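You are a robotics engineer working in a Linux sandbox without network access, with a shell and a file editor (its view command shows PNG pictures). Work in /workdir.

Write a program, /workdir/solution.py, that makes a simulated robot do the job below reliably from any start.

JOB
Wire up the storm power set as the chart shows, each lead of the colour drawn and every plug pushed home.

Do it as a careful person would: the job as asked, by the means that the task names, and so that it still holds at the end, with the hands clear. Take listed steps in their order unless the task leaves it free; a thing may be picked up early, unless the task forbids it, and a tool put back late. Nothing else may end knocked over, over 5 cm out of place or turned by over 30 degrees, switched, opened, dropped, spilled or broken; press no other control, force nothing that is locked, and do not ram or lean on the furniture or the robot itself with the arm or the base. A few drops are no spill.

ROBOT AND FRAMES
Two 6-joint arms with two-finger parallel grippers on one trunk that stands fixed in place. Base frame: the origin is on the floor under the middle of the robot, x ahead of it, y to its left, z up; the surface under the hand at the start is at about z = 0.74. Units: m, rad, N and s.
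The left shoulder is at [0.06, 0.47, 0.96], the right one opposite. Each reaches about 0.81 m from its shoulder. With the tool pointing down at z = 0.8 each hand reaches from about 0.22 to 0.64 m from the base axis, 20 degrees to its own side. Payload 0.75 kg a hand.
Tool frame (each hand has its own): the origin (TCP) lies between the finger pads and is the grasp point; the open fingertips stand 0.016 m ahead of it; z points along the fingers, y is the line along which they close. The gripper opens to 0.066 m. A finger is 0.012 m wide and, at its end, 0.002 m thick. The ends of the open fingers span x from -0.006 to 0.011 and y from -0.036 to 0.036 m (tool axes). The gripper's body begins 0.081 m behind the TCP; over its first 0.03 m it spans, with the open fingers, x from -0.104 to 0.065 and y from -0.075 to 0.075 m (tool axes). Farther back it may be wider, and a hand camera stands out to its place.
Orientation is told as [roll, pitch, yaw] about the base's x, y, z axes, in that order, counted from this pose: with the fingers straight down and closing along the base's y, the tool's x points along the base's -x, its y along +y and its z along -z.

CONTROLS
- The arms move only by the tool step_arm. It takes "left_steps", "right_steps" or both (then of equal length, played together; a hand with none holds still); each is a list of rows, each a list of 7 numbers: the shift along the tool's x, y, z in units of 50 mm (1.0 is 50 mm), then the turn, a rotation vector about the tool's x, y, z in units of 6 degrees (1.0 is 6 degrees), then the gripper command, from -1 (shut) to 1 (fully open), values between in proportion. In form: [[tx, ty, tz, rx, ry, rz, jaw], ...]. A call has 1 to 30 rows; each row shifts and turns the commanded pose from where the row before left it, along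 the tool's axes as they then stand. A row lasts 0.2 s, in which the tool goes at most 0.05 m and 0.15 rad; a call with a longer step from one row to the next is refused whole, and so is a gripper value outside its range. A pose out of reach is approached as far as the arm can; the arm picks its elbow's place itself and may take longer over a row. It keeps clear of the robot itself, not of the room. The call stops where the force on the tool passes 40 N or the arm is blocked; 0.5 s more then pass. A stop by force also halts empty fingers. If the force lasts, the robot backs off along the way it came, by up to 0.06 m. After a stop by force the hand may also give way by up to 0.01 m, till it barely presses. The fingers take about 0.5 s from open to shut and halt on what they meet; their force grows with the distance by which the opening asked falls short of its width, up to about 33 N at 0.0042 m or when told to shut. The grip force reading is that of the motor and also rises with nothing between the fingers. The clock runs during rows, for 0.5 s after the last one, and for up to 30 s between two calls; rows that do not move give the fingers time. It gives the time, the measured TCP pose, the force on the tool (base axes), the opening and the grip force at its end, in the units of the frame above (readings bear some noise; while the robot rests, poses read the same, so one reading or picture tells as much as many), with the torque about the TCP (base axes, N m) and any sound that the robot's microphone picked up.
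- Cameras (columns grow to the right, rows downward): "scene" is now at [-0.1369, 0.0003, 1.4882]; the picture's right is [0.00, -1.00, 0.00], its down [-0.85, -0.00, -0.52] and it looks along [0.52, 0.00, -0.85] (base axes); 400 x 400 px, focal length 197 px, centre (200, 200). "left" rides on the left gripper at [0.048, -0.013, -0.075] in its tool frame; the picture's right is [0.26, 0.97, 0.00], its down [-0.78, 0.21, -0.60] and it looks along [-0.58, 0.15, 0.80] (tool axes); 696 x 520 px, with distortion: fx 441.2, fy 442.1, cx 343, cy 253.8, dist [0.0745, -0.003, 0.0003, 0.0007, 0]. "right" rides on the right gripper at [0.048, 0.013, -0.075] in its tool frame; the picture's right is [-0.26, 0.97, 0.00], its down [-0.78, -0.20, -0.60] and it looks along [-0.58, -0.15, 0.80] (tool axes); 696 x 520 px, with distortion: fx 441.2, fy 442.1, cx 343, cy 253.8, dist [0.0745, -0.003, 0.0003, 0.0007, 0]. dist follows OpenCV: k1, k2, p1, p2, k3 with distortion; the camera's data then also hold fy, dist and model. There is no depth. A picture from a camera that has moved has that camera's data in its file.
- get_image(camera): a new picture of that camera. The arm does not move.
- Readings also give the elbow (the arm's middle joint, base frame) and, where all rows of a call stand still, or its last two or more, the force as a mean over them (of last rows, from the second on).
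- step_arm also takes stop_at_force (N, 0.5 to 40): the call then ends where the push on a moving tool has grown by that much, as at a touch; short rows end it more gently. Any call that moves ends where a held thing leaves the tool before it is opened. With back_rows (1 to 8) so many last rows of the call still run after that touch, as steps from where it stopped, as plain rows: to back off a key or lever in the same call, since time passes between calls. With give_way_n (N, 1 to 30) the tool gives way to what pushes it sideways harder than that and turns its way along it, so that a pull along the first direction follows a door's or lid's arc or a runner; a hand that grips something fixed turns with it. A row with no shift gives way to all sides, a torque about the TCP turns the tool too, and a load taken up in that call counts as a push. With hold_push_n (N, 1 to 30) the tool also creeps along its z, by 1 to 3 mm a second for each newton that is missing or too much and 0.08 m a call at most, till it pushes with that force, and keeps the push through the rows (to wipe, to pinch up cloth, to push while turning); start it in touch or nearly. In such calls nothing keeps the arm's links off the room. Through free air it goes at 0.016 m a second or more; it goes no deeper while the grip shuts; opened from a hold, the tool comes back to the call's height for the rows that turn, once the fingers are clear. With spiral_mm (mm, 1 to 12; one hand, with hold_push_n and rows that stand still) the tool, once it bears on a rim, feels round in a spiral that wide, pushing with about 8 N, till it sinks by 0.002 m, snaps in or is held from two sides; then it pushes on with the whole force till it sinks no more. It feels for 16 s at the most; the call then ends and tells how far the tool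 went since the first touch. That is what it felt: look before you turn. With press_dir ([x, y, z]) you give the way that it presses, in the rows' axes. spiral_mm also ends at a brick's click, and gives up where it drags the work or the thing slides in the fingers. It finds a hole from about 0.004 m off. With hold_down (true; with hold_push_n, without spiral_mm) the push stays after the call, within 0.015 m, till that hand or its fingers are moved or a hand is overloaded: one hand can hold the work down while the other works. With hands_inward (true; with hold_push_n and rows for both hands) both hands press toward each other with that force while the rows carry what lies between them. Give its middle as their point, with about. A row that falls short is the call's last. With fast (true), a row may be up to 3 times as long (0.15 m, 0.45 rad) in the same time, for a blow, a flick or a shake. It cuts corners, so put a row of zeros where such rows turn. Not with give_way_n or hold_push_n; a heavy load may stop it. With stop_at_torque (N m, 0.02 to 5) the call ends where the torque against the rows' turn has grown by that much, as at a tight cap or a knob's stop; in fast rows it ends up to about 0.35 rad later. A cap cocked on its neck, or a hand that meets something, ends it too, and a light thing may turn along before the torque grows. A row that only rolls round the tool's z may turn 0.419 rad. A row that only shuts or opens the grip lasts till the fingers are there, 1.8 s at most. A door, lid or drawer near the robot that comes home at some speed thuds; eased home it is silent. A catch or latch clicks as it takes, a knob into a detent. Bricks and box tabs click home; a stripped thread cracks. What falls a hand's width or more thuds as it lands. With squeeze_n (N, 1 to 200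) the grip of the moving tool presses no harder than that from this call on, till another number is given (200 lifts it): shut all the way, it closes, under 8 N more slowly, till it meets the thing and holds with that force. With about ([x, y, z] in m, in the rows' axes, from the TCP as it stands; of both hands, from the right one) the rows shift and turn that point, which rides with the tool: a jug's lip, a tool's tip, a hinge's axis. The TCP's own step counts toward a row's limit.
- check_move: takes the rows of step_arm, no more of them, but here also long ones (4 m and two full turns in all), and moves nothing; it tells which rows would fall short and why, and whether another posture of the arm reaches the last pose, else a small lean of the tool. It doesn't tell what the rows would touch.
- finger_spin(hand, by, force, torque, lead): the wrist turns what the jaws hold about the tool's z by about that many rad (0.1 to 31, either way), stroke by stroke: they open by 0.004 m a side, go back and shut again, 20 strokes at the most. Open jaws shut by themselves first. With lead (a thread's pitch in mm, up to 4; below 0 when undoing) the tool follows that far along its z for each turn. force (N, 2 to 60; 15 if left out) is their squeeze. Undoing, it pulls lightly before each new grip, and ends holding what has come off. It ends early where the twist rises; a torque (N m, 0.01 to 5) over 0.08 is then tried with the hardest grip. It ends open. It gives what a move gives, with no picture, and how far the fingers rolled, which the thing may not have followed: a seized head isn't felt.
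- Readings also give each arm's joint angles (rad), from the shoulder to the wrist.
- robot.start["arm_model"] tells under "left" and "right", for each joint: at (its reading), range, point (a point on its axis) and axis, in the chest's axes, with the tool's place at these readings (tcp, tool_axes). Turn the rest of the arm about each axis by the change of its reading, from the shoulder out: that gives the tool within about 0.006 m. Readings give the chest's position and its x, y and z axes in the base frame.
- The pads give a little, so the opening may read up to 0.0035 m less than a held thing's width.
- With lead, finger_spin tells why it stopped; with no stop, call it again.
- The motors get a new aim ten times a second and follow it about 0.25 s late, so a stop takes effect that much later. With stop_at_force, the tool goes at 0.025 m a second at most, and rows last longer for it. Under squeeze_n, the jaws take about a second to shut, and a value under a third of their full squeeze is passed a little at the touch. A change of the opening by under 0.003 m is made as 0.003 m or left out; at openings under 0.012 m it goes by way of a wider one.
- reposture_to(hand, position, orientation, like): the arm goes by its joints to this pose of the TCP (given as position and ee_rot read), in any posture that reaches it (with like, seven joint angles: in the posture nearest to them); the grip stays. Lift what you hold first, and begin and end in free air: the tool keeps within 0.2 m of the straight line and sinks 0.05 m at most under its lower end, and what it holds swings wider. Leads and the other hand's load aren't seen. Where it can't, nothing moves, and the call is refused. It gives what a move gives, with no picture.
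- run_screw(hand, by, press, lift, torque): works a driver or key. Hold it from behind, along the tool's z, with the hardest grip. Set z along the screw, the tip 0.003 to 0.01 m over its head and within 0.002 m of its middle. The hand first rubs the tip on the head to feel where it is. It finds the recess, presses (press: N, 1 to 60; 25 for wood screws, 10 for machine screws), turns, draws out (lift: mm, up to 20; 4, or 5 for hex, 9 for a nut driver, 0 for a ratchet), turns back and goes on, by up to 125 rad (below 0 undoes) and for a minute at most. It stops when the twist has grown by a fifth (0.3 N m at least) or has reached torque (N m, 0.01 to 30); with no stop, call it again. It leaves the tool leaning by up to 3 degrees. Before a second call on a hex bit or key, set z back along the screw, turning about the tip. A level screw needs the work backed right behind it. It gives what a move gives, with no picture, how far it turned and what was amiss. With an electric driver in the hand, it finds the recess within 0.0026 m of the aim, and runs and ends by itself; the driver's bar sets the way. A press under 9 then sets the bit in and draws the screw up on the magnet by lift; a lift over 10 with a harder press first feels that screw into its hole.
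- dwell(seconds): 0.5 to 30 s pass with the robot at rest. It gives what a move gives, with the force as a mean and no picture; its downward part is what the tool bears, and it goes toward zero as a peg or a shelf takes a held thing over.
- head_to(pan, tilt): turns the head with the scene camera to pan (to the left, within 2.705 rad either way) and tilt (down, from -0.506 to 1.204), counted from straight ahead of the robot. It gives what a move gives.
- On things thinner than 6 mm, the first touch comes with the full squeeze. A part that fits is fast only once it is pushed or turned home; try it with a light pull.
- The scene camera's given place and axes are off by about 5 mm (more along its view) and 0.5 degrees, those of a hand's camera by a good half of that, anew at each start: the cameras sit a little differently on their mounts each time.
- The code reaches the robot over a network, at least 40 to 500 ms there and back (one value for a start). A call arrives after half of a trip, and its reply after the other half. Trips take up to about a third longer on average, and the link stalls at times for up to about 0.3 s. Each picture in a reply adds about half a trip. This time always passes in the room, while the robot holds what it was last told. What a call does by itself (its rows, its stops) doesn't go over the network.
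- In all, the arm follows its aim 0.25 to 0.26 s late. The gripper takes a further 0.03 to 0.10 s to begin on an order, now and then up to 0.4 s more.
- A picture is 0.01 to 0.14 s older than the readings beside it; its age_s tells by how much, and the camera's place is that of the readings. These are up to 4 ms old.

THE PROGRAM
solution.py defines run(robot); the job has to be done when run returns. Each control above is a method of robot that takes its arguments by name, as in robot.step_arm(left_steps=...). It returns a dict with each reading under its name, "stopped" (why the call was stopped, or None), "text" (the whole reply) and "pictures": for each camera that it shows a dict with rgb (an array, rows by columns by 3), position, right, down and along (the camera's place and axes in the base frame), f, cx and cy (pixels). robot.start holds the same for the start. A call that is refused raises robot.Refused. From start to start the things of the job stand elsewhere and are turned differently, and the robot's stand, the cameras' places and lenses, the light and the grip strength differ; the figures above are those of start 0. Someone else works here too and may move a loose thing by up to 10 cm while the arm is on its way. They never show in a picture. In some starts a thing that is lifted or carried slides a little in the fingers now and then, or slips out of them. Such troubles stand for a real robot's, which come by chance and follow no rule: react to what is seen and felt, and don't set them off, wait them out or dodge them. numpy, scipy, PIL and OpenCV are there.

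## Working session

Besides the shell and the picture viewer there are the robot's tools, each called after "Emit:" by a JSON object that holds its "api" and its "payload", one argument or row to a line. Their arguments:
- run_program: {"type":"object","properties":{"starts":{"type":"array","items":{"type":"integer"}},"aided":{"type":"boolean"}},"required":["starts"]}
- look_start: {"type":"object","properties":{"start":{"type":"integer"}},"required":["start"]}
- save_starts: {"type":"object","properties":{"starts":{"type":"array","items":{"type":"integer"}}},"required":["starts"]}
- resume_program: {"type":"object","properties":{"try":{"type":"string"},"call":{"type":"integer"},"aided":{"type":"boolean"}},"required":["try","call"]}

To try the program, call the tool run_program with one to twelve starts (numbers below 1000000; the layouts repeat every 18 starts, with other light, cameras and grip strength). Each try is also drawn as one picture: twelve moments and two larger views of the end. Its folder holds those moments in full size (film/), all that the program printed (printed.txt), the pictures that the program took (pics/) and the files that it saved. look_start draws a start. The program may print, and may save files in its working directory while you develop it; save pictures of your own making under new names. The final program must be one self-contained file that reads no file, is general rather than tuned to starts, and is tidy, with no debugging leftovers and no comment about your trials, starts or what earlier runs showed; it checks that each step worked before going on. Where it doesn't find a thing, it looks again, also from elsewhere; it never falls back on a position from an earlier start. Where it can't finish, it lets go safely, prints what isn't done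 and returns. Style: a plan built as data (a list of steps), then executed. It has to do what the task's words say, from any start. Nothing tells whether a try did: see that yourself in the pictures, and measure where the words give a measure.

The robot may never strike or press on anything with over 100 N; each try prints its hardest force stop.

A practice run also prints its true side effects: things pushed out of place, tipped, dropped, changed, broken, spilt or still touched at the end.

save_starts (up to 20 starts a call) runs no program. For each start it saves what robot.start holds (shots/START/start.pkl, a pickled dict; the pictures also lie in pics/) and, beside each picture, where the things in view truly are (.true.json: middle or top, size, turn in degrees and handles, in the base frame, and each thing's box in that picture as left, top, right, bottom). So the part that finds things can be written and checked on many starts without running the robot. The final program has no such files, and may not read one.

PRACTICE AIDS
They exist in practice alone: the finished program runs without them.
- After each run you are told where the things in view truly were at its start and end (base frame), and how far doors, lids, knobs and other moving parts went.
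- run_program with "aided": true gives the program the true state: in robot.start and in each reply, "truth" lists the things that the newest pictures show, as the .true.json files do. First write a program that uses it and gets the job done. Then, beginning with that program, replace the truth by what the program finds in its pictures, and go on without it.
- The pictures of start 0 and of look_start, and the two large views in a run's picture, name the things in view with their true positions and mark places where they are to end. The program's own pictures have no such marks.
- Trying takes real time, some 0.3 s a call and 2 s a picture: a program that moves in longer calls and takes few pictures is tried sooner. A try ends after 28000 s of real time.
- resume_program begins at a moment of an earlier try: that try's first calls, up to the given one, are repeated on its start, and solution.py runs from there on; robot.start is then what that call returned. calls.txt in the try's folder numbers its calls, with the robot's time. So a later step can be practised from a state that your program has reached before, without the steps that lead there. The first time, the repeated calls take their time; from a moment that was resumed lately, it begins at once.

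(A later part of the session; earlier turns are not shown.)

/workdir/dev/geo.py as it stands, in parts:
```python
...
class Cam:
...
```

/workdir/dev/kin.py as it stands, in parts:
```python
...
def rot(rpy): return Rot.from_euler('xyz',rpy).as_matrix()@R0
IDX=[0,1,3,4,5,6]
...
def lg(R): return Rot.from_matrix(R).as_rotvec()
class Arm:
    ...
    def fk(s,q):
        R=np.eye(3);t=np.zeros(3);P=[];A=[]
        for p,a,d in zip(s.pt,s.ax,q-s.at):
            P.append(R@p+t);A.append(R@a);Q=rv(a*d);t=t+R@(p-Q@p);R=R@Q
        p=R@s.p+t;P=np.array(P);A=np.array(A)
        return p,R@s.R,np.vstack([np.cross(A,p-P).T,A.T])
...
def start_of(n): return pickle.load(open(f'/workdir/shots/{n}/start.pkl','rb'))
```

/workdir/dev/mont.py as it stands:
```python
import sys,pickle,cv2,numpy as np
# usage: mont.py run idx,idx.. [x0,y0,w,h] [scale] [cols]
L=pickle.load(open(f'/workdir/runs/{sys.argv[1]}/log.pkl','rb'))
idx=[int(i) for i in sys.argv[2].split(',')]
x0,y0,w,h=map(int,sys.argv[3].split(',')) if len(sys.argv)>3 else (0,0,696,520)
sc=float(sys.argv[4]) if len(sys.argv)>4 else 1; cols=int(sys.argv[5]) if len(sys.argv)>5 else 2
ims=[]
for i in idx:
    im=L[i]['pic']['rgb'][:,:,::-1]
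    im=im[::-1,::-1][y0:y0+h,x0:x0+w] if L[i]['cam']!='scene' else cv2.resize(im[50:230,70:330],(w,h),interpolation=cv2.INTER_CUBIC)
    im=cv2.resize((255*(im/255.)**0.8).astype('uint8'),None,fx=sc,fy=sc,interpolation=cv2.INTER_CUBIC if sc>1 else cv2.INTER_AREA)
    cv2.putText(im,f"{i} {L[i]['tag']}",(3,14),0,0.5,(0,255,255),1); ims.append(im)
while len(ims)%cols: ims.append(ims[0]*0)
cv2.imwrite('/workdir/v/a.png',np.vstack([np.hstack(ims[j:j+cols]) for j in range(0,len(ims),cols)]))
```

```bash
cd /workdir/dev; export OPENBLAS_NUM_THREADS=1; cat > t8.py <<'E'
from kin import *
np.set_printoptions(precision=2,suppress=True,linewidth=170)
for st in (0,6):
  L=pickle.load(open(f'../runs/003_start{st}/log.pkl','rb'))
  for h in('left','right'):
    a=Arm(start_of(st),h);T=[];T2=[]
    for l in L:
        if l['cam']!=h: continue
        c=Cam(l['pic']); r=l['read']; p=np.array(r[h+'_position']);R=rot(r[h+'_ee_rot'])
        T.append(np.r_[(c.t-p)@R,lg(R.T@c.R)]); p,R,_=a.fk(np.array(r[h+'_joint angles'])[IDX]); T2.append(np.r_[(c.t-p)@R,lg(R.T@c.R)])
    for t in (T,T2): print(st,h,len(t),np.mean(t,0)*1e3,np.std(t,0)*1e3)
print({k:v for k,v in l['pic'].items() if k!='rgb'}); print(l['read'])
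s=start_of(0); print(s['text'][-1500:])
for n in range(18):
    s=start_of(n); p=s['pictures']['left']; print(n,s['chest position'],s['chest axes'][0],p['f'],p['cx'],p['cy'],s['left_position'],s['right_position'],s['head pan, tilt'])
E
python3 t8.py
```

```text
0 left 10 [  47.82  -13.42  -75.46 -543.34 -416.25 1265.  ] [0.26 0.13 0.18 0.45 0.69 0.54]
0 left 10 [  48.04  -13.39  -75.49 -543.86 -416.42 1265.11] [0.39 0.27 0.22 0.46 0.91 1.25]
0 right 12 [  47.83   13.6   -75.72 -448.32 -580.89 1760.83] [0.79 0.25 0.62 1.3  1.6  0.5 ]
0 right 12 [  47.82   13.61  -75.75 -448.48 -581.22 1760.99] [0.76 0.33 0.6  1.16 1.53 0.81]
6 left 10 [  48.23  -12.39  -75.38 -544.74 -418.31 1266.49] [0.14 0.17 0.13 0.65 0.78 0.54]
6 left 10 [  48.3   -12.25  -75.07 -545.1  -417.78 1266.71] [0.25 0.25 0.19 0.62 1.45 1.04]
6 right 12 [  47.18   12.4   -75.23 -449.54 -582.96 1760.73] [0.22 0.25 0.23 1.47 1.87 1.34]
6 right 12 [  47.12   12.43  -74.98 -449.35 -583.22 1761.15] [0.36 0.35 0.34 1.36 1.93 1.44]
{'position': array([ 0.34, -0.22,  1.03]), 'right': array([-0.95,  0.25,  0.2 ]), 'down': array([ 0.18, -0.11,  0.98]), 'along': array([0.27, 0.96, 0.06]), 'f': 441.2, 'cx': 343.0, 'cy': 253.8, 'fy': 442.1, 'dist': array([ 0.07, -0.  ,  0.  ,  0.  ,  0.  ]), 'model': 'radial', 'age_s': 0.095}
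{'stopped': None, 'clock': 44.6, 'left_position': [0.3291, 0.1213, 0.973], 'left_ee_rot': [-0.005, 0.007, 1.562], 'left_contact_force': [-0.8, 1.7, 0.2], 'left_wrist_torque': [0.0, 0.03, 0.0], 'left_grip_width': 0.0128, 'left_finger_force': 0.1, 'left_joint angles': [0.915, 0.293, 0.0, 1.468, 0.0, 1.37, 2.477], 'left_elbow': [0.148, 0.3558, 1.23], 'right_position': [0.3591, -0.1307, 1.0323], 'right_ee_rot': [-0.03, -0.998, 1.477], 'right_contact_force': [-2.2, -1.5, 0.1], 'right_wrist_torque': [0.0, 0.03, 0.07], 'right_grip_width': 0.0659, 'right_finger_force': 0.0, 'right_joint angles': [0.557, -0.024, 0.0, 2.011, 1.162, 0.787, -1.625], 'right_elbow': [0.1039, -0.4419, 1.2609], "left joints allow a turn about the tool's z of": [5.411, -0.524], 'chest position': [-0.0001, 0.0, 0.9602], 'chest axes': [[1.0, 0.0, 0.0], [0.0, 1.0, 0.0], [0.0, 0.0, 1.0]], 'head pan, tilt': [-0.22, 0.932], 'truth': [{'name': 'red lead', 'centre': [0.252, 0.21, 0.743], 'corners': [[0.291, 0.1, 0.747], [0.262, 0.304, 0.742], [0.226, 0.302, 0.742], [0.241, 0.096, 0.746]], 'top_z': 0.747}, {'name': 'red plug', 'centre': [0.294, 0.075, 0.747], 'size': [0.013, 0.013, 0.054], 'yaw': -174.0, 'tilt': 89, 'foot_top_z': [0.74, 0.754]}, {'name': 'red plug', 'centre': [0.244, 0.072, 0.746], 'size': [0.013, 0.013, 0.054], 'yaw': -172.0, 'tilt': 90, 'foot_top_z': [0.74, 0.753]}, {'name': 'green lead', 'centre': [0.303, -0.244, 0.758], 'corners': [[0.371, -0.177, 0.746], [0.323, -0.174, 0.747], [0.243, -0.275, 0.756], [0.288, -0.301, 0.75]], 'top_z': 0.782}, {'name': 'black lead', 'centre': [0.306, 0.139, 0.742], 'corners': [[0.383, 0.052, 0.746], [0.275, 0.231, 0.742], [0.246, 0.217, 0.742], [0.341, 0.028, 0.746]], 'top_z': 0.746}, {'name': 'black plug', 'centre': [0.395, 0.03, 0.746], 'size': [0.013, 0.013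, 0.054], 'yaw': -150.0, 'tilt': 90, 'foot_top_z': [0.74, 0.753]}, {'name': 'black plug', 'centre': [0.353, 0.007, 0.746], 'size': [0.013, 0.013, 0.054], 'yaw': -151.0, 'tilt': 90, 'foot_top_z': [0.74, 0.753]}, {'name': 'red lead', 'centre': [0.437, -0.495, 0.742], 'corners': [[0.477, -0.582, 0.742], [0.421, -0.376, 0.746], [0.381, -0.402, 0.746], [0.444, -0.591, 0.742]], 'top_z': 0.746}, {'name': 'white lead', 'centre': [0.438, -0.145, 0.742], 'corners': [[0.476, -0.075, 0.742], [0.449, -0.066, 0.742], [0.388, -0.227, 0.746], [0.434, -0.241, 0.746]], 'top_z': 0.746}, {'name': 'black lead', 'centre': [0.267, -0.452, 0.742], 'corners': [[0.308, -0.344, 0.746], [0.261, -0.337, 0.746], [0.234, -0.544, 0.742], [0.265, -0.551, 0.742]], 'top_z': 0.746}, {'name': 'black plug', 'centre': [0.265, -0.312, 0.746], 'size': [0.013, 0.013, 0.054], 'yaw': -9.0, 'tilt': 90, 'foot_top_z': [0.74, 0.753]}, {'name': 'wiring chart', 'centre': [0.771, -0.17, 0.918], 'size': [0.42, 0.193, 0.355], 'yaw': -87.0, 'tilt': 0, 'foot_top_z': [0.74, 1.095]}]}
clock: 0.0
left_position: [0.3629, 0.2089, 1.0525]
left_ee_rot: [0.009, 0.008, -0.002]
left_contact_force: [0.6, 0.4, -0.1]
left_wrist_torque: [0.01, -0.03, 0.03]
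left_grip_width: 0.066
left_finger_force: 0.0
left_joint angles: [0.712, 0.145, 0.0, 1.414, 0.0, 1.597, 0.71]
left_elbow: [0.1371, 0.4029, 1.2479]
right_position: [0.3336, -0.1188, 0.9837]
right_ee_rot: [-0.009, 0.007, 0.0]
right_contact_force: [-0.3, -1.0, 1.2]
right_wrist_torque: [-0.01, 0.01, -0.02]
right_grip_width: 0.066
right_finger_force: 0.1
right_joint angles: [0.909, 0.319, 0.0, 1.395, 0.0, 1.44, 0.908]
right_elbow: [0.1519, -0.351, 1.2259]
chest position: [0.0002, -0.0, 0.96]
chest axes: [[1.0, -0.0002, 0.0], [0.0002, 1.0, 0.0], [0.0, 0.0, 1.0]]
head pan, tilt: [0.003, 1.023]
0 [0.0002, -0.0, 0.96] [1.0, -0.0002, 0.0] 441.2 343.0 253.8 [0.3629, 0.2089, 1.0525] [0.3336, -0.1188, 0.9837] [0.003, 1.023]
1 [0.0002, -0.0001, 0.9601] [1.0, 0.0, 0.0] 441.2 343.0 253.8 [0.2979, 0.1916, 1.0883] [0.348, -0.0664, 1.0047] [0.08, 1.063]
2 [0.0002, -0.0001, 0.9601] [1.0, -0.0002, 0.0] 441.2 343.0 253.8 [0.345, 0.2363, 1.0413] [0.2892, -0.0208, 1.0454] [0.072, 0.759]
3 [-0.0002, -0.0001, 0.9599] [1.0, 0.0, 0.0] 441.2 343.0 253.8 [0.39, 0.2161, 1.0165] [0.2648, -0.118, 1.0729] [-0.047, 0.979]
4 [0.0001, 0.0001, 0.9599] [1.0, 0.0, 0.0] 441.2 343.0 253.8 [0.3307, 0.1256, 0.9839] [0.3257, -0.138, 1.0074] [-0.079, 0.77]
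5 [0.0, 0.0, 0.96] [1.0, -0.0002, 0.0] 441.2 343.0 253.8 [0.3564, 0.2191, 1.0583] [0.3397, -0.0989, 1.0416] [0.03, 0.935]
6 [-0.0001, 0.0, 0.9602] [1.0, -0.0002, 0.0] 441.2 343.0 253.8 [0.352, 0.0436, 1.0297] [0.4255, -0.3693, 1.0429] [-0.22, 0.932]
7 [-0.0, -0.0002, 0.9598] [1.0, -0.0002, 0.0] 441.2 343.0 253.8 [0.3127, 0.1677, 1.0515] [0.2827, -0.064, 1.0688] [-0.065, 0.819]
8 [0.0001, 0.0001, 0.9601] [1.0, -0.0002, 0.0] 441.2 343.0 253.8 [0.3125, 0.1664, 1.0453] [0.3339, -0.1172, 1.0047] [-0.087, 0.909]
9 [0.0001, -0.0001, 0.9601] [1.0, 0.0, 0.0] 441.2 343.0 253.8 [0.3068, 0.1775, 1.0758] [0.3483, -0.0612, 0.9823] [0.002, 0.977]
10 [0.0001, 0.0001, 0.96] [1.0, 0.0, 0.0] 441.2 343.0 253.8 [0.2832, 0.0625, 1.0534] [0.3212, -0.1495, 1.0548] [-0.199, 0.881]
11 [-0.0001, -0.0001, 0.9602] [1.0, -0.0002, 0.0] 441.2 343.0 253.8 [0.3716, 0.2692, 1.0773] [0.3479, -0.064, 0.9827] [-0.077, 0.953]
12 [0.0001, 0.0, 0.9601] [1.0, -0.0002, 0.0] 441.2 343.0 253.8 [0.33, 0.1283, 0.9836] [0.3171, -0.1576, 1.0327] [-0.086, 1.063]
13 [0.0001, 0.0001, 0.9599] [1.0, -0.0002, 0.0] 441.2 343.0 253.8 [0.3392, 0.1028, 1.0375] [0.3628, -0.209, 1.0206] [-0.215, 1.129]
14 [-0.0, -0.0001, 0.9601] [1.0, -0.0002, 0.0] 441.2 343.0 253.8 [0.3457, 0.0771, 0.9829] [0.307, -0.1772, 1.0943] [-0.209, 0.97]
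15 [-0.0001, 0.0002, 0.9598] [1.0, -0.0002, 0.0] 441.2 343.0 253.8 [0.332, 0.123, 0.9839] [0.3166, -0.159, 1.0731] [-0.101, 0.878]
16 [-0.0002, 0.0001, 0.9601] [1.0, 0.0, 0.0] 441.2 343.0 253.8 [0.2786, 0.0818, 1.0564] [0.3184, -0.155, 1.0451] [-0.253, 1.025]
17 [0.0002, 0.0001, 0.96] [1.0, -0.0002, 0.0] 441.2 343.0 253.8 [0.3577, 0.2993, 1.0501] [0.3529, -0.0215, 0.9818] [-0.014, 1.011]
```

```bash
cd /workdir; df -h . | tail -1; ls runs/009_start0 runs/009_start0/pics | head -20; cat runs/009_start0/calls.txt | head -5 | cut -c1-200; grep PIC runs/003_start0/log.txt 2>/dev/null | head -40; python3 - <<'E'
import pickle
L=pickle.load(open('runs/003_start0/log.pkl','rb'))
for i,l in enumerate(L): 
    h=l['cam']; print(i,h,l['tag'],l['read'].get(h+'_position'),l['read'].get(h+'_ee_rot'),l['read'].get(h+'_grip_width'))
E
```

```text
/dev/vda        252G  1.8G   80G   3% /
runs/009_start0:
D.pkl
calls.txt
film
film.png
log.pkl
log.txt
pics
printed.txt
solution.py

runs/009_start0/pics:
000_left.json
000_left.png
000_right.json
000_right.png
000_scene.json
000_scene.png
003_scene.json
003_scene.png
1 1.7 s reposture_to
2 3.4 s reposture_to
3 3.5 s get_image
4 6.5 s step_arm
5 8.2 s step_arm
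0 scene  None None None
1 left  [0.3558, 0.3348, 0.9514] [-0.009, -0.195, -0.096] 0.066
2 right  [0.36, -0.358, 0.9542] [0.016, -0.211, 0.096] 0.066
3 left  [0.3587, 0.1937, 0.9516] [-0.007, -0.203, -0.098] 0.066
4 right  [0.3583, -0.2119, 0.9504] [0.007, -0.201, 0.099] 0.066
5 right  [0.3599, -0.0629, 0.9514] [0.003, -0.203, 0.101] 0.066
6 left  [0.36, 0.0396, 0.9519] [-0.002, -0.201, -0.099] 0.066
7 left  [0.4188, 0.3279, 0.8429] [0.002, -0.282, -0.096] 0.066
8 right  [0.4211, -0.3577, 0.8551] [0.014, -0.304, 0.096] 0.066
9 left  [0.4197, 0.1903, 0.8532] [-0.004, -0.304, -0.094] 0.066
10 right  [0.4191, -0.2118, 0.8533] [0.007, -0.298, 0.096] 0.066
11 right  [0.4212, -0.0615, 0.8513] [0.002, -0.302, 0.1] 0.066
12 left  [0.421, 0.0436, 0.8514] [0.002, -0.305, -0.097] 0.066
13 left  [0.4681, 0.3276, 0.8108] [-0.004, -0.478, -0.094] 0.066
14 right  [0.4739, -0.356, 0.8269] [0.012, -0.508, 0.101] 0.066
15 left  [0.4691, 0.1931, 0.8243] [-0.007, -0.504, -0.099] 0.066
16 right  [0.4702, -0.212, 0.8237] [0.007, -0.499, 0.096] 0.066
17 right  [0.4671, -0.0617, 0.823] [-0.002, -0.5, 0.102] 0.066
18 left  [0.4714, 0.0416, 0.8236] [-0.004, -0.504, -0.096] 0.066
19 right grip [0.3571, -0.1305, 1.0323] [-0.005, -0.998, 1.452] 0.066
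20 left grip [0.3291, 0.1235, 0.9734] [-0.005, -0.004, 0.0] 0.0134
21 right grip [0.3582, -0.1303, 1.0336] [-0.007, -1.002, 1.456] 0.066
22 right grip [0.3594, -0.1304, 1.0345] [-0.007, -1.005, 1.456] 0.066
```

```bash
cd /workdir; python3 dev/mont.py 003_start0 19,21,22,6,9,10 0,0,696,520 0.9 3; cat runs/009_start0/pics/003_scene.json
```

```text
{"position": [-0.1369, 0.0002, 1.4882], "right": [0.0033, -1.0, 0.0], "down": [-0.8532, -0.0028, -0.5215], "along": [0.5215, 0.0017, -0.8532], "f": 197.0, "cx": 200.0, "cy": 200.0, "age_s": 0.116}
```

View /workdir/v/a.png

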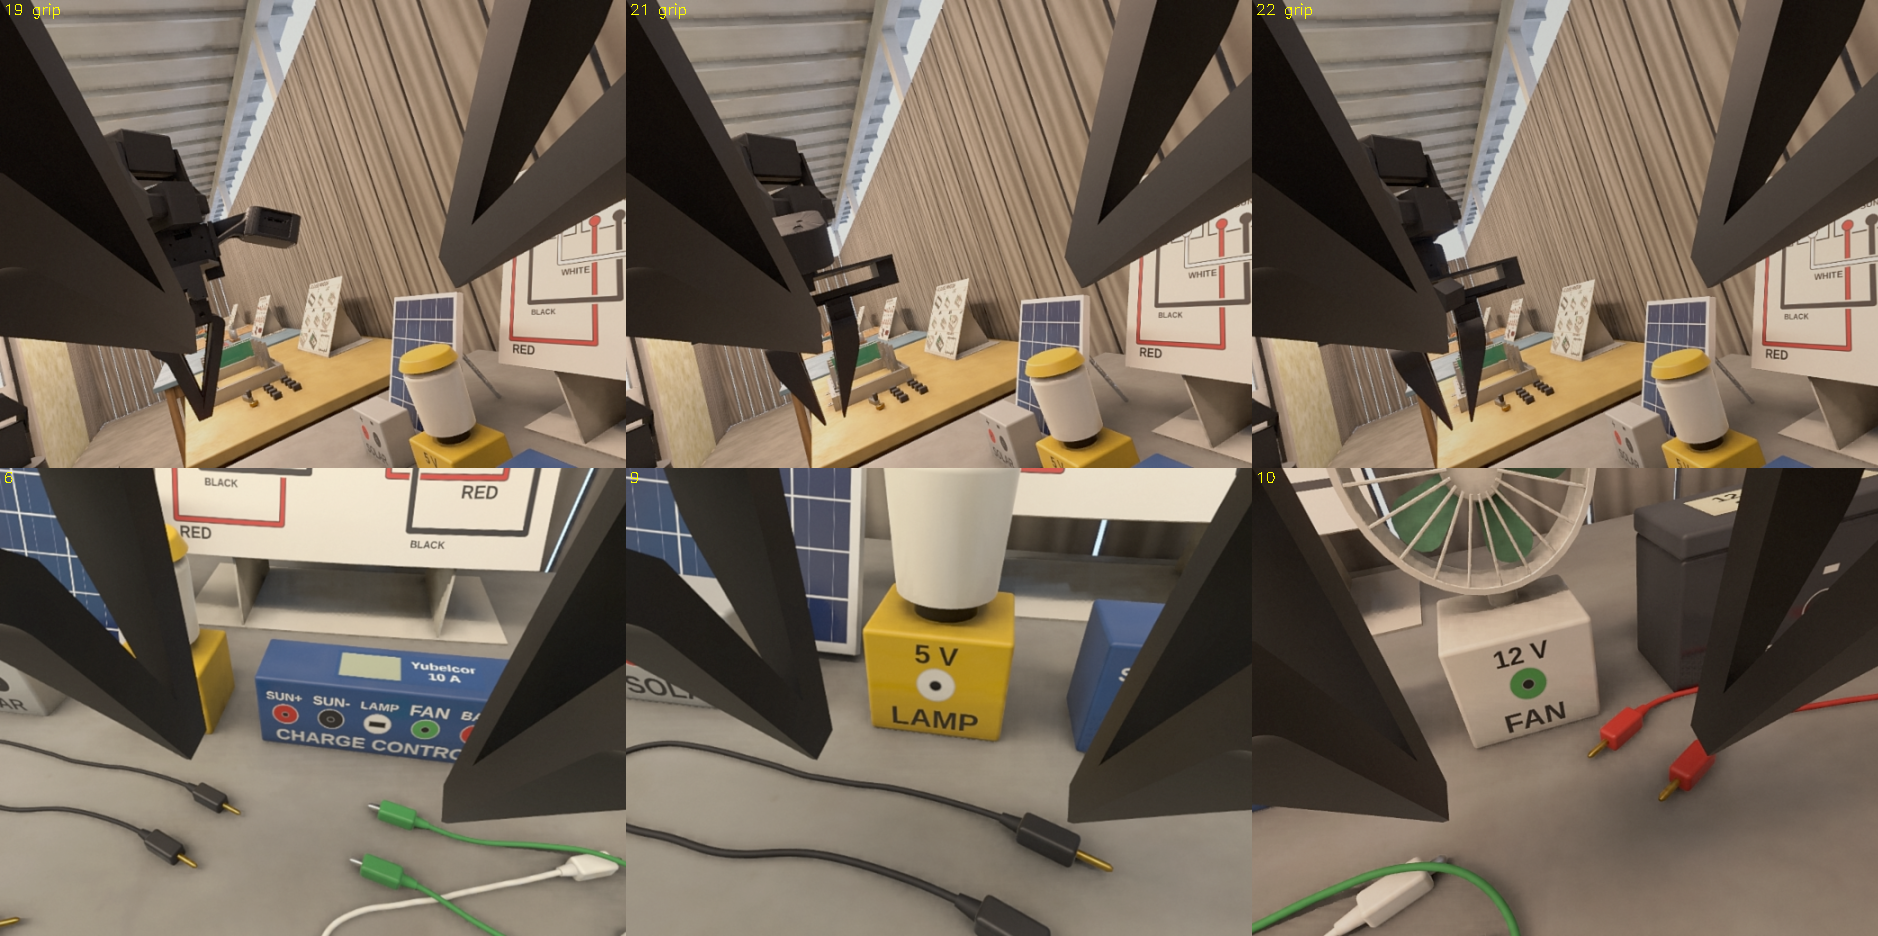

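```bash
mkdir -p /workdir/src; cd /workdir/src; cat > a_geom.py <<'E'
# ---------------------------------------------------------------- rigid poses (4 x 4)

def rot(vector):
    return cv2.Rodrigues(np.asarray(vector, float))[0]


def rotvec(R):
    return Rotation.from_matrix(R).as_rotvec()


def pose(p=(0, 0, 0), R=np.eye(3)):
    T = np.eye(4)
    T[:3, :3], T[:3, 3] = R, p
    return T


def nudge(x):
    """Pose from a shift and a rotation vector."""
    return pose(x[:3], rot(x[3:6]))


def turned(roll=0.0, pitch=0.0, yaw=0.0):
    return rot([0, 0, yaw]) @ rot([0, pitch, 0]) @ rot([roll, 0, 0])


def inverse(T):
    return pose(-T[:3, 3] @ T[:3, :3], T[:3, :3].T)


def carry(T, points):
    return np.asarray(points, float) @ T[:3, :3].T + T[:3, 3]


def shifted(T, by):
    return pose(T[:3, 3] + by, T[:3, :3])


def gap(A, B):
    """Shift and rotation vector, in base axes, that take B to A."""
    return np.r_[A[:3, 3] - B[:3, 3], rotvec(A[:3, :3] @ B[:3, :3].T)]


def blend(A, B, part):
    d = gap(B, A) * part
    return pose(A[:3, 3] + d[:3], rot(d[3:]) @ A[:3, :3])


def squared_up(M):
    u, _, vt = np.linalg.svd(M)
    return u @ vt


def wrap(angle):
    return (angle + np.pi) % (2 * np.pi) - np.pi


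def heading(T):
    return np.arctan2(T[1, 0], T[0, 0])


DOWN = np.diag([-1.0, 1.0, -1.0])


def tool_pose(p, tilt=0.0, yaw=0.0, roll=0.0):
    """Fingers down, their tips swung by tilt toward yaw, the hand leaning sideways by roll."""
    return pose(p, turned(roll, 0, yaw) @ rot([0, -tilt, 0]) @ DOWN)


# ---------------------------------------------------------------- kinematics

JOINTS = [0, 1, 3, 4, 5, 6]


class Chain:
    """One arm's joints: waist, shoulder, elbow and a wrist whose three axes meet."""

    def __init__(self, start, hand):
        model = start["arm_model"][hand]
        chest = pose(start["chest position"], squared_up(np.array(start["chest axes"]).T))
        self.zero = np.array(model["at"], float)[JOINTS]
        self.limits = np.array(model["range"], float)[JOINTS]
        self.points = carry(chest, model["point"])[JOINTS]
        axes = np.array(model["axis"], float)[JOINTS] @ chest[:3, :3].T
        self.axes = axes / np.linalg.norm(axes, axis=1, keepdims=True)
        self.tool = chest @ pose(model["tcp"], squared_up(np.array(model["tool_axes"]).T))
        self.wrist = carry(inverse(self.tool), self.points[4])

    def forward(self, q, jacobian=False):
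        R, t, points, axes = np.eye(3), np.zeros(3), [], []
        for point, axis, angle in zip(self.points, self.axes, q - self.zero):
            points.append(R @ point + t)
            axes.append(R @ axis)
            R = R @ rot(axis * angle)
            t = points[-1] - R @ point
        T = pose(t, R) @ self.tool
        if not jacobian:
            return T
        return T, np.vstack([np.cross(axes, T[:3, 3] - points).T, np.transpose(axes)])

    def refine(self, T, q, rounds=4, damping=1e-7):
        """Joint angles near q that give the pose T."""
        weight = np.array([1, 1, 1, 0.2, 0.2, 0.2])
        for _ in range(rounds):
            now, J = self.forward(q, True)
            J = J * weight[:, None]
            q = q + np.linalg.solve(J.T @ J + damping * np.eye(6), J.T @ (gap(T, now) * weight))
        return q

    def solve(self, T):
        """Joint angles for T with the elbow up and the forearm rolled least; None out of reach."""
        def angle(axis, a, b):
            return np.arctan2(axis @ np.cross(a, b), a @ b - (a @ axis) * (b @ axis))

        a, (_, shoulder, elbow, _, wrist, _) = self.axes, self.points
        upper, fore, goal = elbow - shoulder, wrist - elbow, carry(T, self.wrist) - shoulder
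        cosine = (goal @ goal - upper @ upper - fore @ fore) / (2 * norm(upper) * norm(fore))
        if abs(cosine) > 0.995:
            return None
        d = np.zeros(6)
        d[0] = angle(a[0], np.cross(a[0], a[1]) * np.sign(np.cross(a[0], a[1]) @ (wrist - shoulder)), goal)
        d[2] = np.arccos(cosine) - angle(a[2], upper, fore)
        d[1] = angle(a[1], upper + rot(a[2] * d[2]) @ fore, rot(-a[0] * d[0]) @ goal)
        rest = (rot(a[0] * d[0]) @ rot(a[1] * d[1]) @ rot(a[2] * d[2])).T @ T[:3, :3] @ self.tool[:3, :3].T
        last = rest @ a[5]
        d[3] = wrap(2 * (angle(a[3], a[4], np.cross(a[3], last)) + self.zero[3])) / 2 - self.zero[3]
        d[4] = angle(a[4], a[5], rot(-a[3] * d[3]) @ last)
        d[5] = angle(a[5], a[4], (rot(a[3] * d[3]) @ rot(a[4] * d[4])).T @ rest @ a[4])
        return wrap(self.zero + d)

    def margin(self, q):
        return min(np.min(q - self.limits[:, 0]), np.min(self.limits[:, 1] - q))


E
cat > head.py <<'E'
import cv2
import numpy as np
from numpy.linalg import norm
from scipy.spatial.transform import Rotation
from scipy.special import ndtr

E
cd ../dev; cat > t9.py <<'E'
import pickle,time
exec(open('../src/head.py').read()+open('../src/a_geom.py').read())
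np.set_printoptions(precision=3,suppress=True,linewidth=170)
s=pickle.load(open('../shots/3/start.pkl','rb')); rng=np.random.default_rng(0)
for h in('left','right'):
    c=Chain(s,h); E=[];t=time.time()
    for i in range(300):
        q=rng.uniform([-1,-.3,.6,-1.5,-1,-3],[1,.8,2.6,1.5,1.5,3]); T=c.forward(q); r=c.solve(T); E.append(np.r_[gap(c.forward(r),T),r-q])
    print(np.abs(E).max(0),np.median(np.abs(E),0),(time.time()-t)/300)
print(s['arm_model']['left'])
c=Chain(s,'left')
for p,tilt,yaw,roll in [((.5,.40,.785),.35,0,0),((.5,.40,.785),.2,0,0),((.47,.40,.785),.35,0,0),((.44,.36,.785),.35,0,0),((.5,.40,.785),.35,0,.4),((.5,.40,.785),.35,0,-.4),((.5,.2,.785),.35,0,0),((.5,.2,.785),.6,0,0),((.5,.05,.785),.35,0,0),((.485,-.085,.785),.35,0,-.5),((.3,.25,.755),.35,-1.2,0),((.3,.25,.855),.35,-1.2,0),((.3,.25,.755),.15,-1.2,0),((.3,.45,1),0,0,0)]:
    print(p,tilt,yaw,roll,c.solve(tool_pose(p,tilt,yaw,roll)))
E
OPENBLAS_NUM_THREADS=1 python3 t9.py
```

```text
[0.    0.    0.    0.    0.    0.    0.002 0.001 0.002 0.011 0.001 0.011] [0. 0. 0. 0. 0. 0. 0. 0. 0. 0. 0. 0.] 0.002152249813079834
[0.    0.    0.    0.    0.    0.    0.001 0.001 0.001 0.985 0.001 0.984] [0. 0. 0. 0. 0. 0. 0. 0. 0. 0. 0. 0.] 0.002140361467997233
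{'at': [0.65432, 0.20665, 0.0, 1.4481, 0.00262, 1.49994, 0.65206], 'range': [[-3.05433, 3.05433], [-1.81514, 1.22173], [0.0, 0.0], [0.03491, 3.10669], [-3.05433, 3.05433], [-1.8326, 2.19911], [-3.05433, 3.05433]], 'point': [[0.06, 0.47, -0.0481], [0.06, 0.47, 0.0], [0.06, 0.47, 0.0], [0.1551, 0.3971, 0.2814], [0.3132, 0.2758, 0.2646], [0.3923, 0.2151, 0.2562], [0.391, 0.2158, 0.1515]], 'axis': [[0.0, 0.0, -1.0], [0.6086, 0.7935, 0.0], [0.0, 0.0, 0.0], [0.6086, 0.7935, 0.0], [-0.7907, 0.6065, 0.0839], [0.6084, 0.7936, -0.0025], [0.012, -0.006, 0.9999]], 'slides': [False, False, False, False, False, False, False], 'tcp': [0.39, 0.2163, 0.0565], 'tool_axes': [[-0.9999, 0.0012, 0.0112], [0.0013, 1.0, 0.006], [-0.0112, 0.006, -0.9999]]}
(0.5, 0.4, 0.785) 0.35 0 0 [ 0.186  0.457  1.988 -0.181  0.358  0.344]
(0.5, 0.4, 0.785) 0.2 0 0 [ 0.173  0.5    1.864 -0.062  0.582  0.22 ]
(0.47, 0.4, 0.785) 0.35 0 0 [ 0.202  0.395  2.109 -0.233  0.302  0.412]
(0.44, 0.36, 0.785) 0.35 0 0 [ 0.339  0.358  2.182 -0.405  0.293  0.708]
(0.5, 0.4, 0.785) 0.35 0 0.4 [ 0.367  0.538  1.903 -0.842  0.672  0.962]
(0.5, 0.4, 0.785) 0.35 0 -0.4 [-0.008  0.483  2.016  0.98   0.46  -0.794]
(0.5, 0.2, 0.785) 0.35 0 0 [ 0.628  0.646  1.615 -0.351  0.624  0.887]
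(0.5, 0.2, 0.785) 0.6 0 0 [ 0.689  0.614  1.785 -0.985  0.445  1.534]
(0.5, 0.05, 0.785) 0.35 0 0 [ 0.846  0.969  0.971 -0.312  0.988  0.99 ]
(0.485, -0.085, 0.785) 0.35 0 -0.5 [0.916 1.139 0.708 0.004 0.694 1.003]
(0.3, 0.25, 0.755) 0.35 -1.2 0 [ 0.627  0.344  2.426  1.196  0.201 -1.735]
(0.3, 0.25, 0.855) 0.35 -1.2 0 [ 0.627 -0.001  2.382  0.399  0.497 -0.901]
(0.3, 0.25, 0.755) 0.15 -1.2 0 [ 0.697  0.362  2.304  0.21   0.351 -0.696]
(0.3, 0.45, 1) 0 0 0 [ 0.083 -0.369  2.146  0.     1.365  0.082]
```

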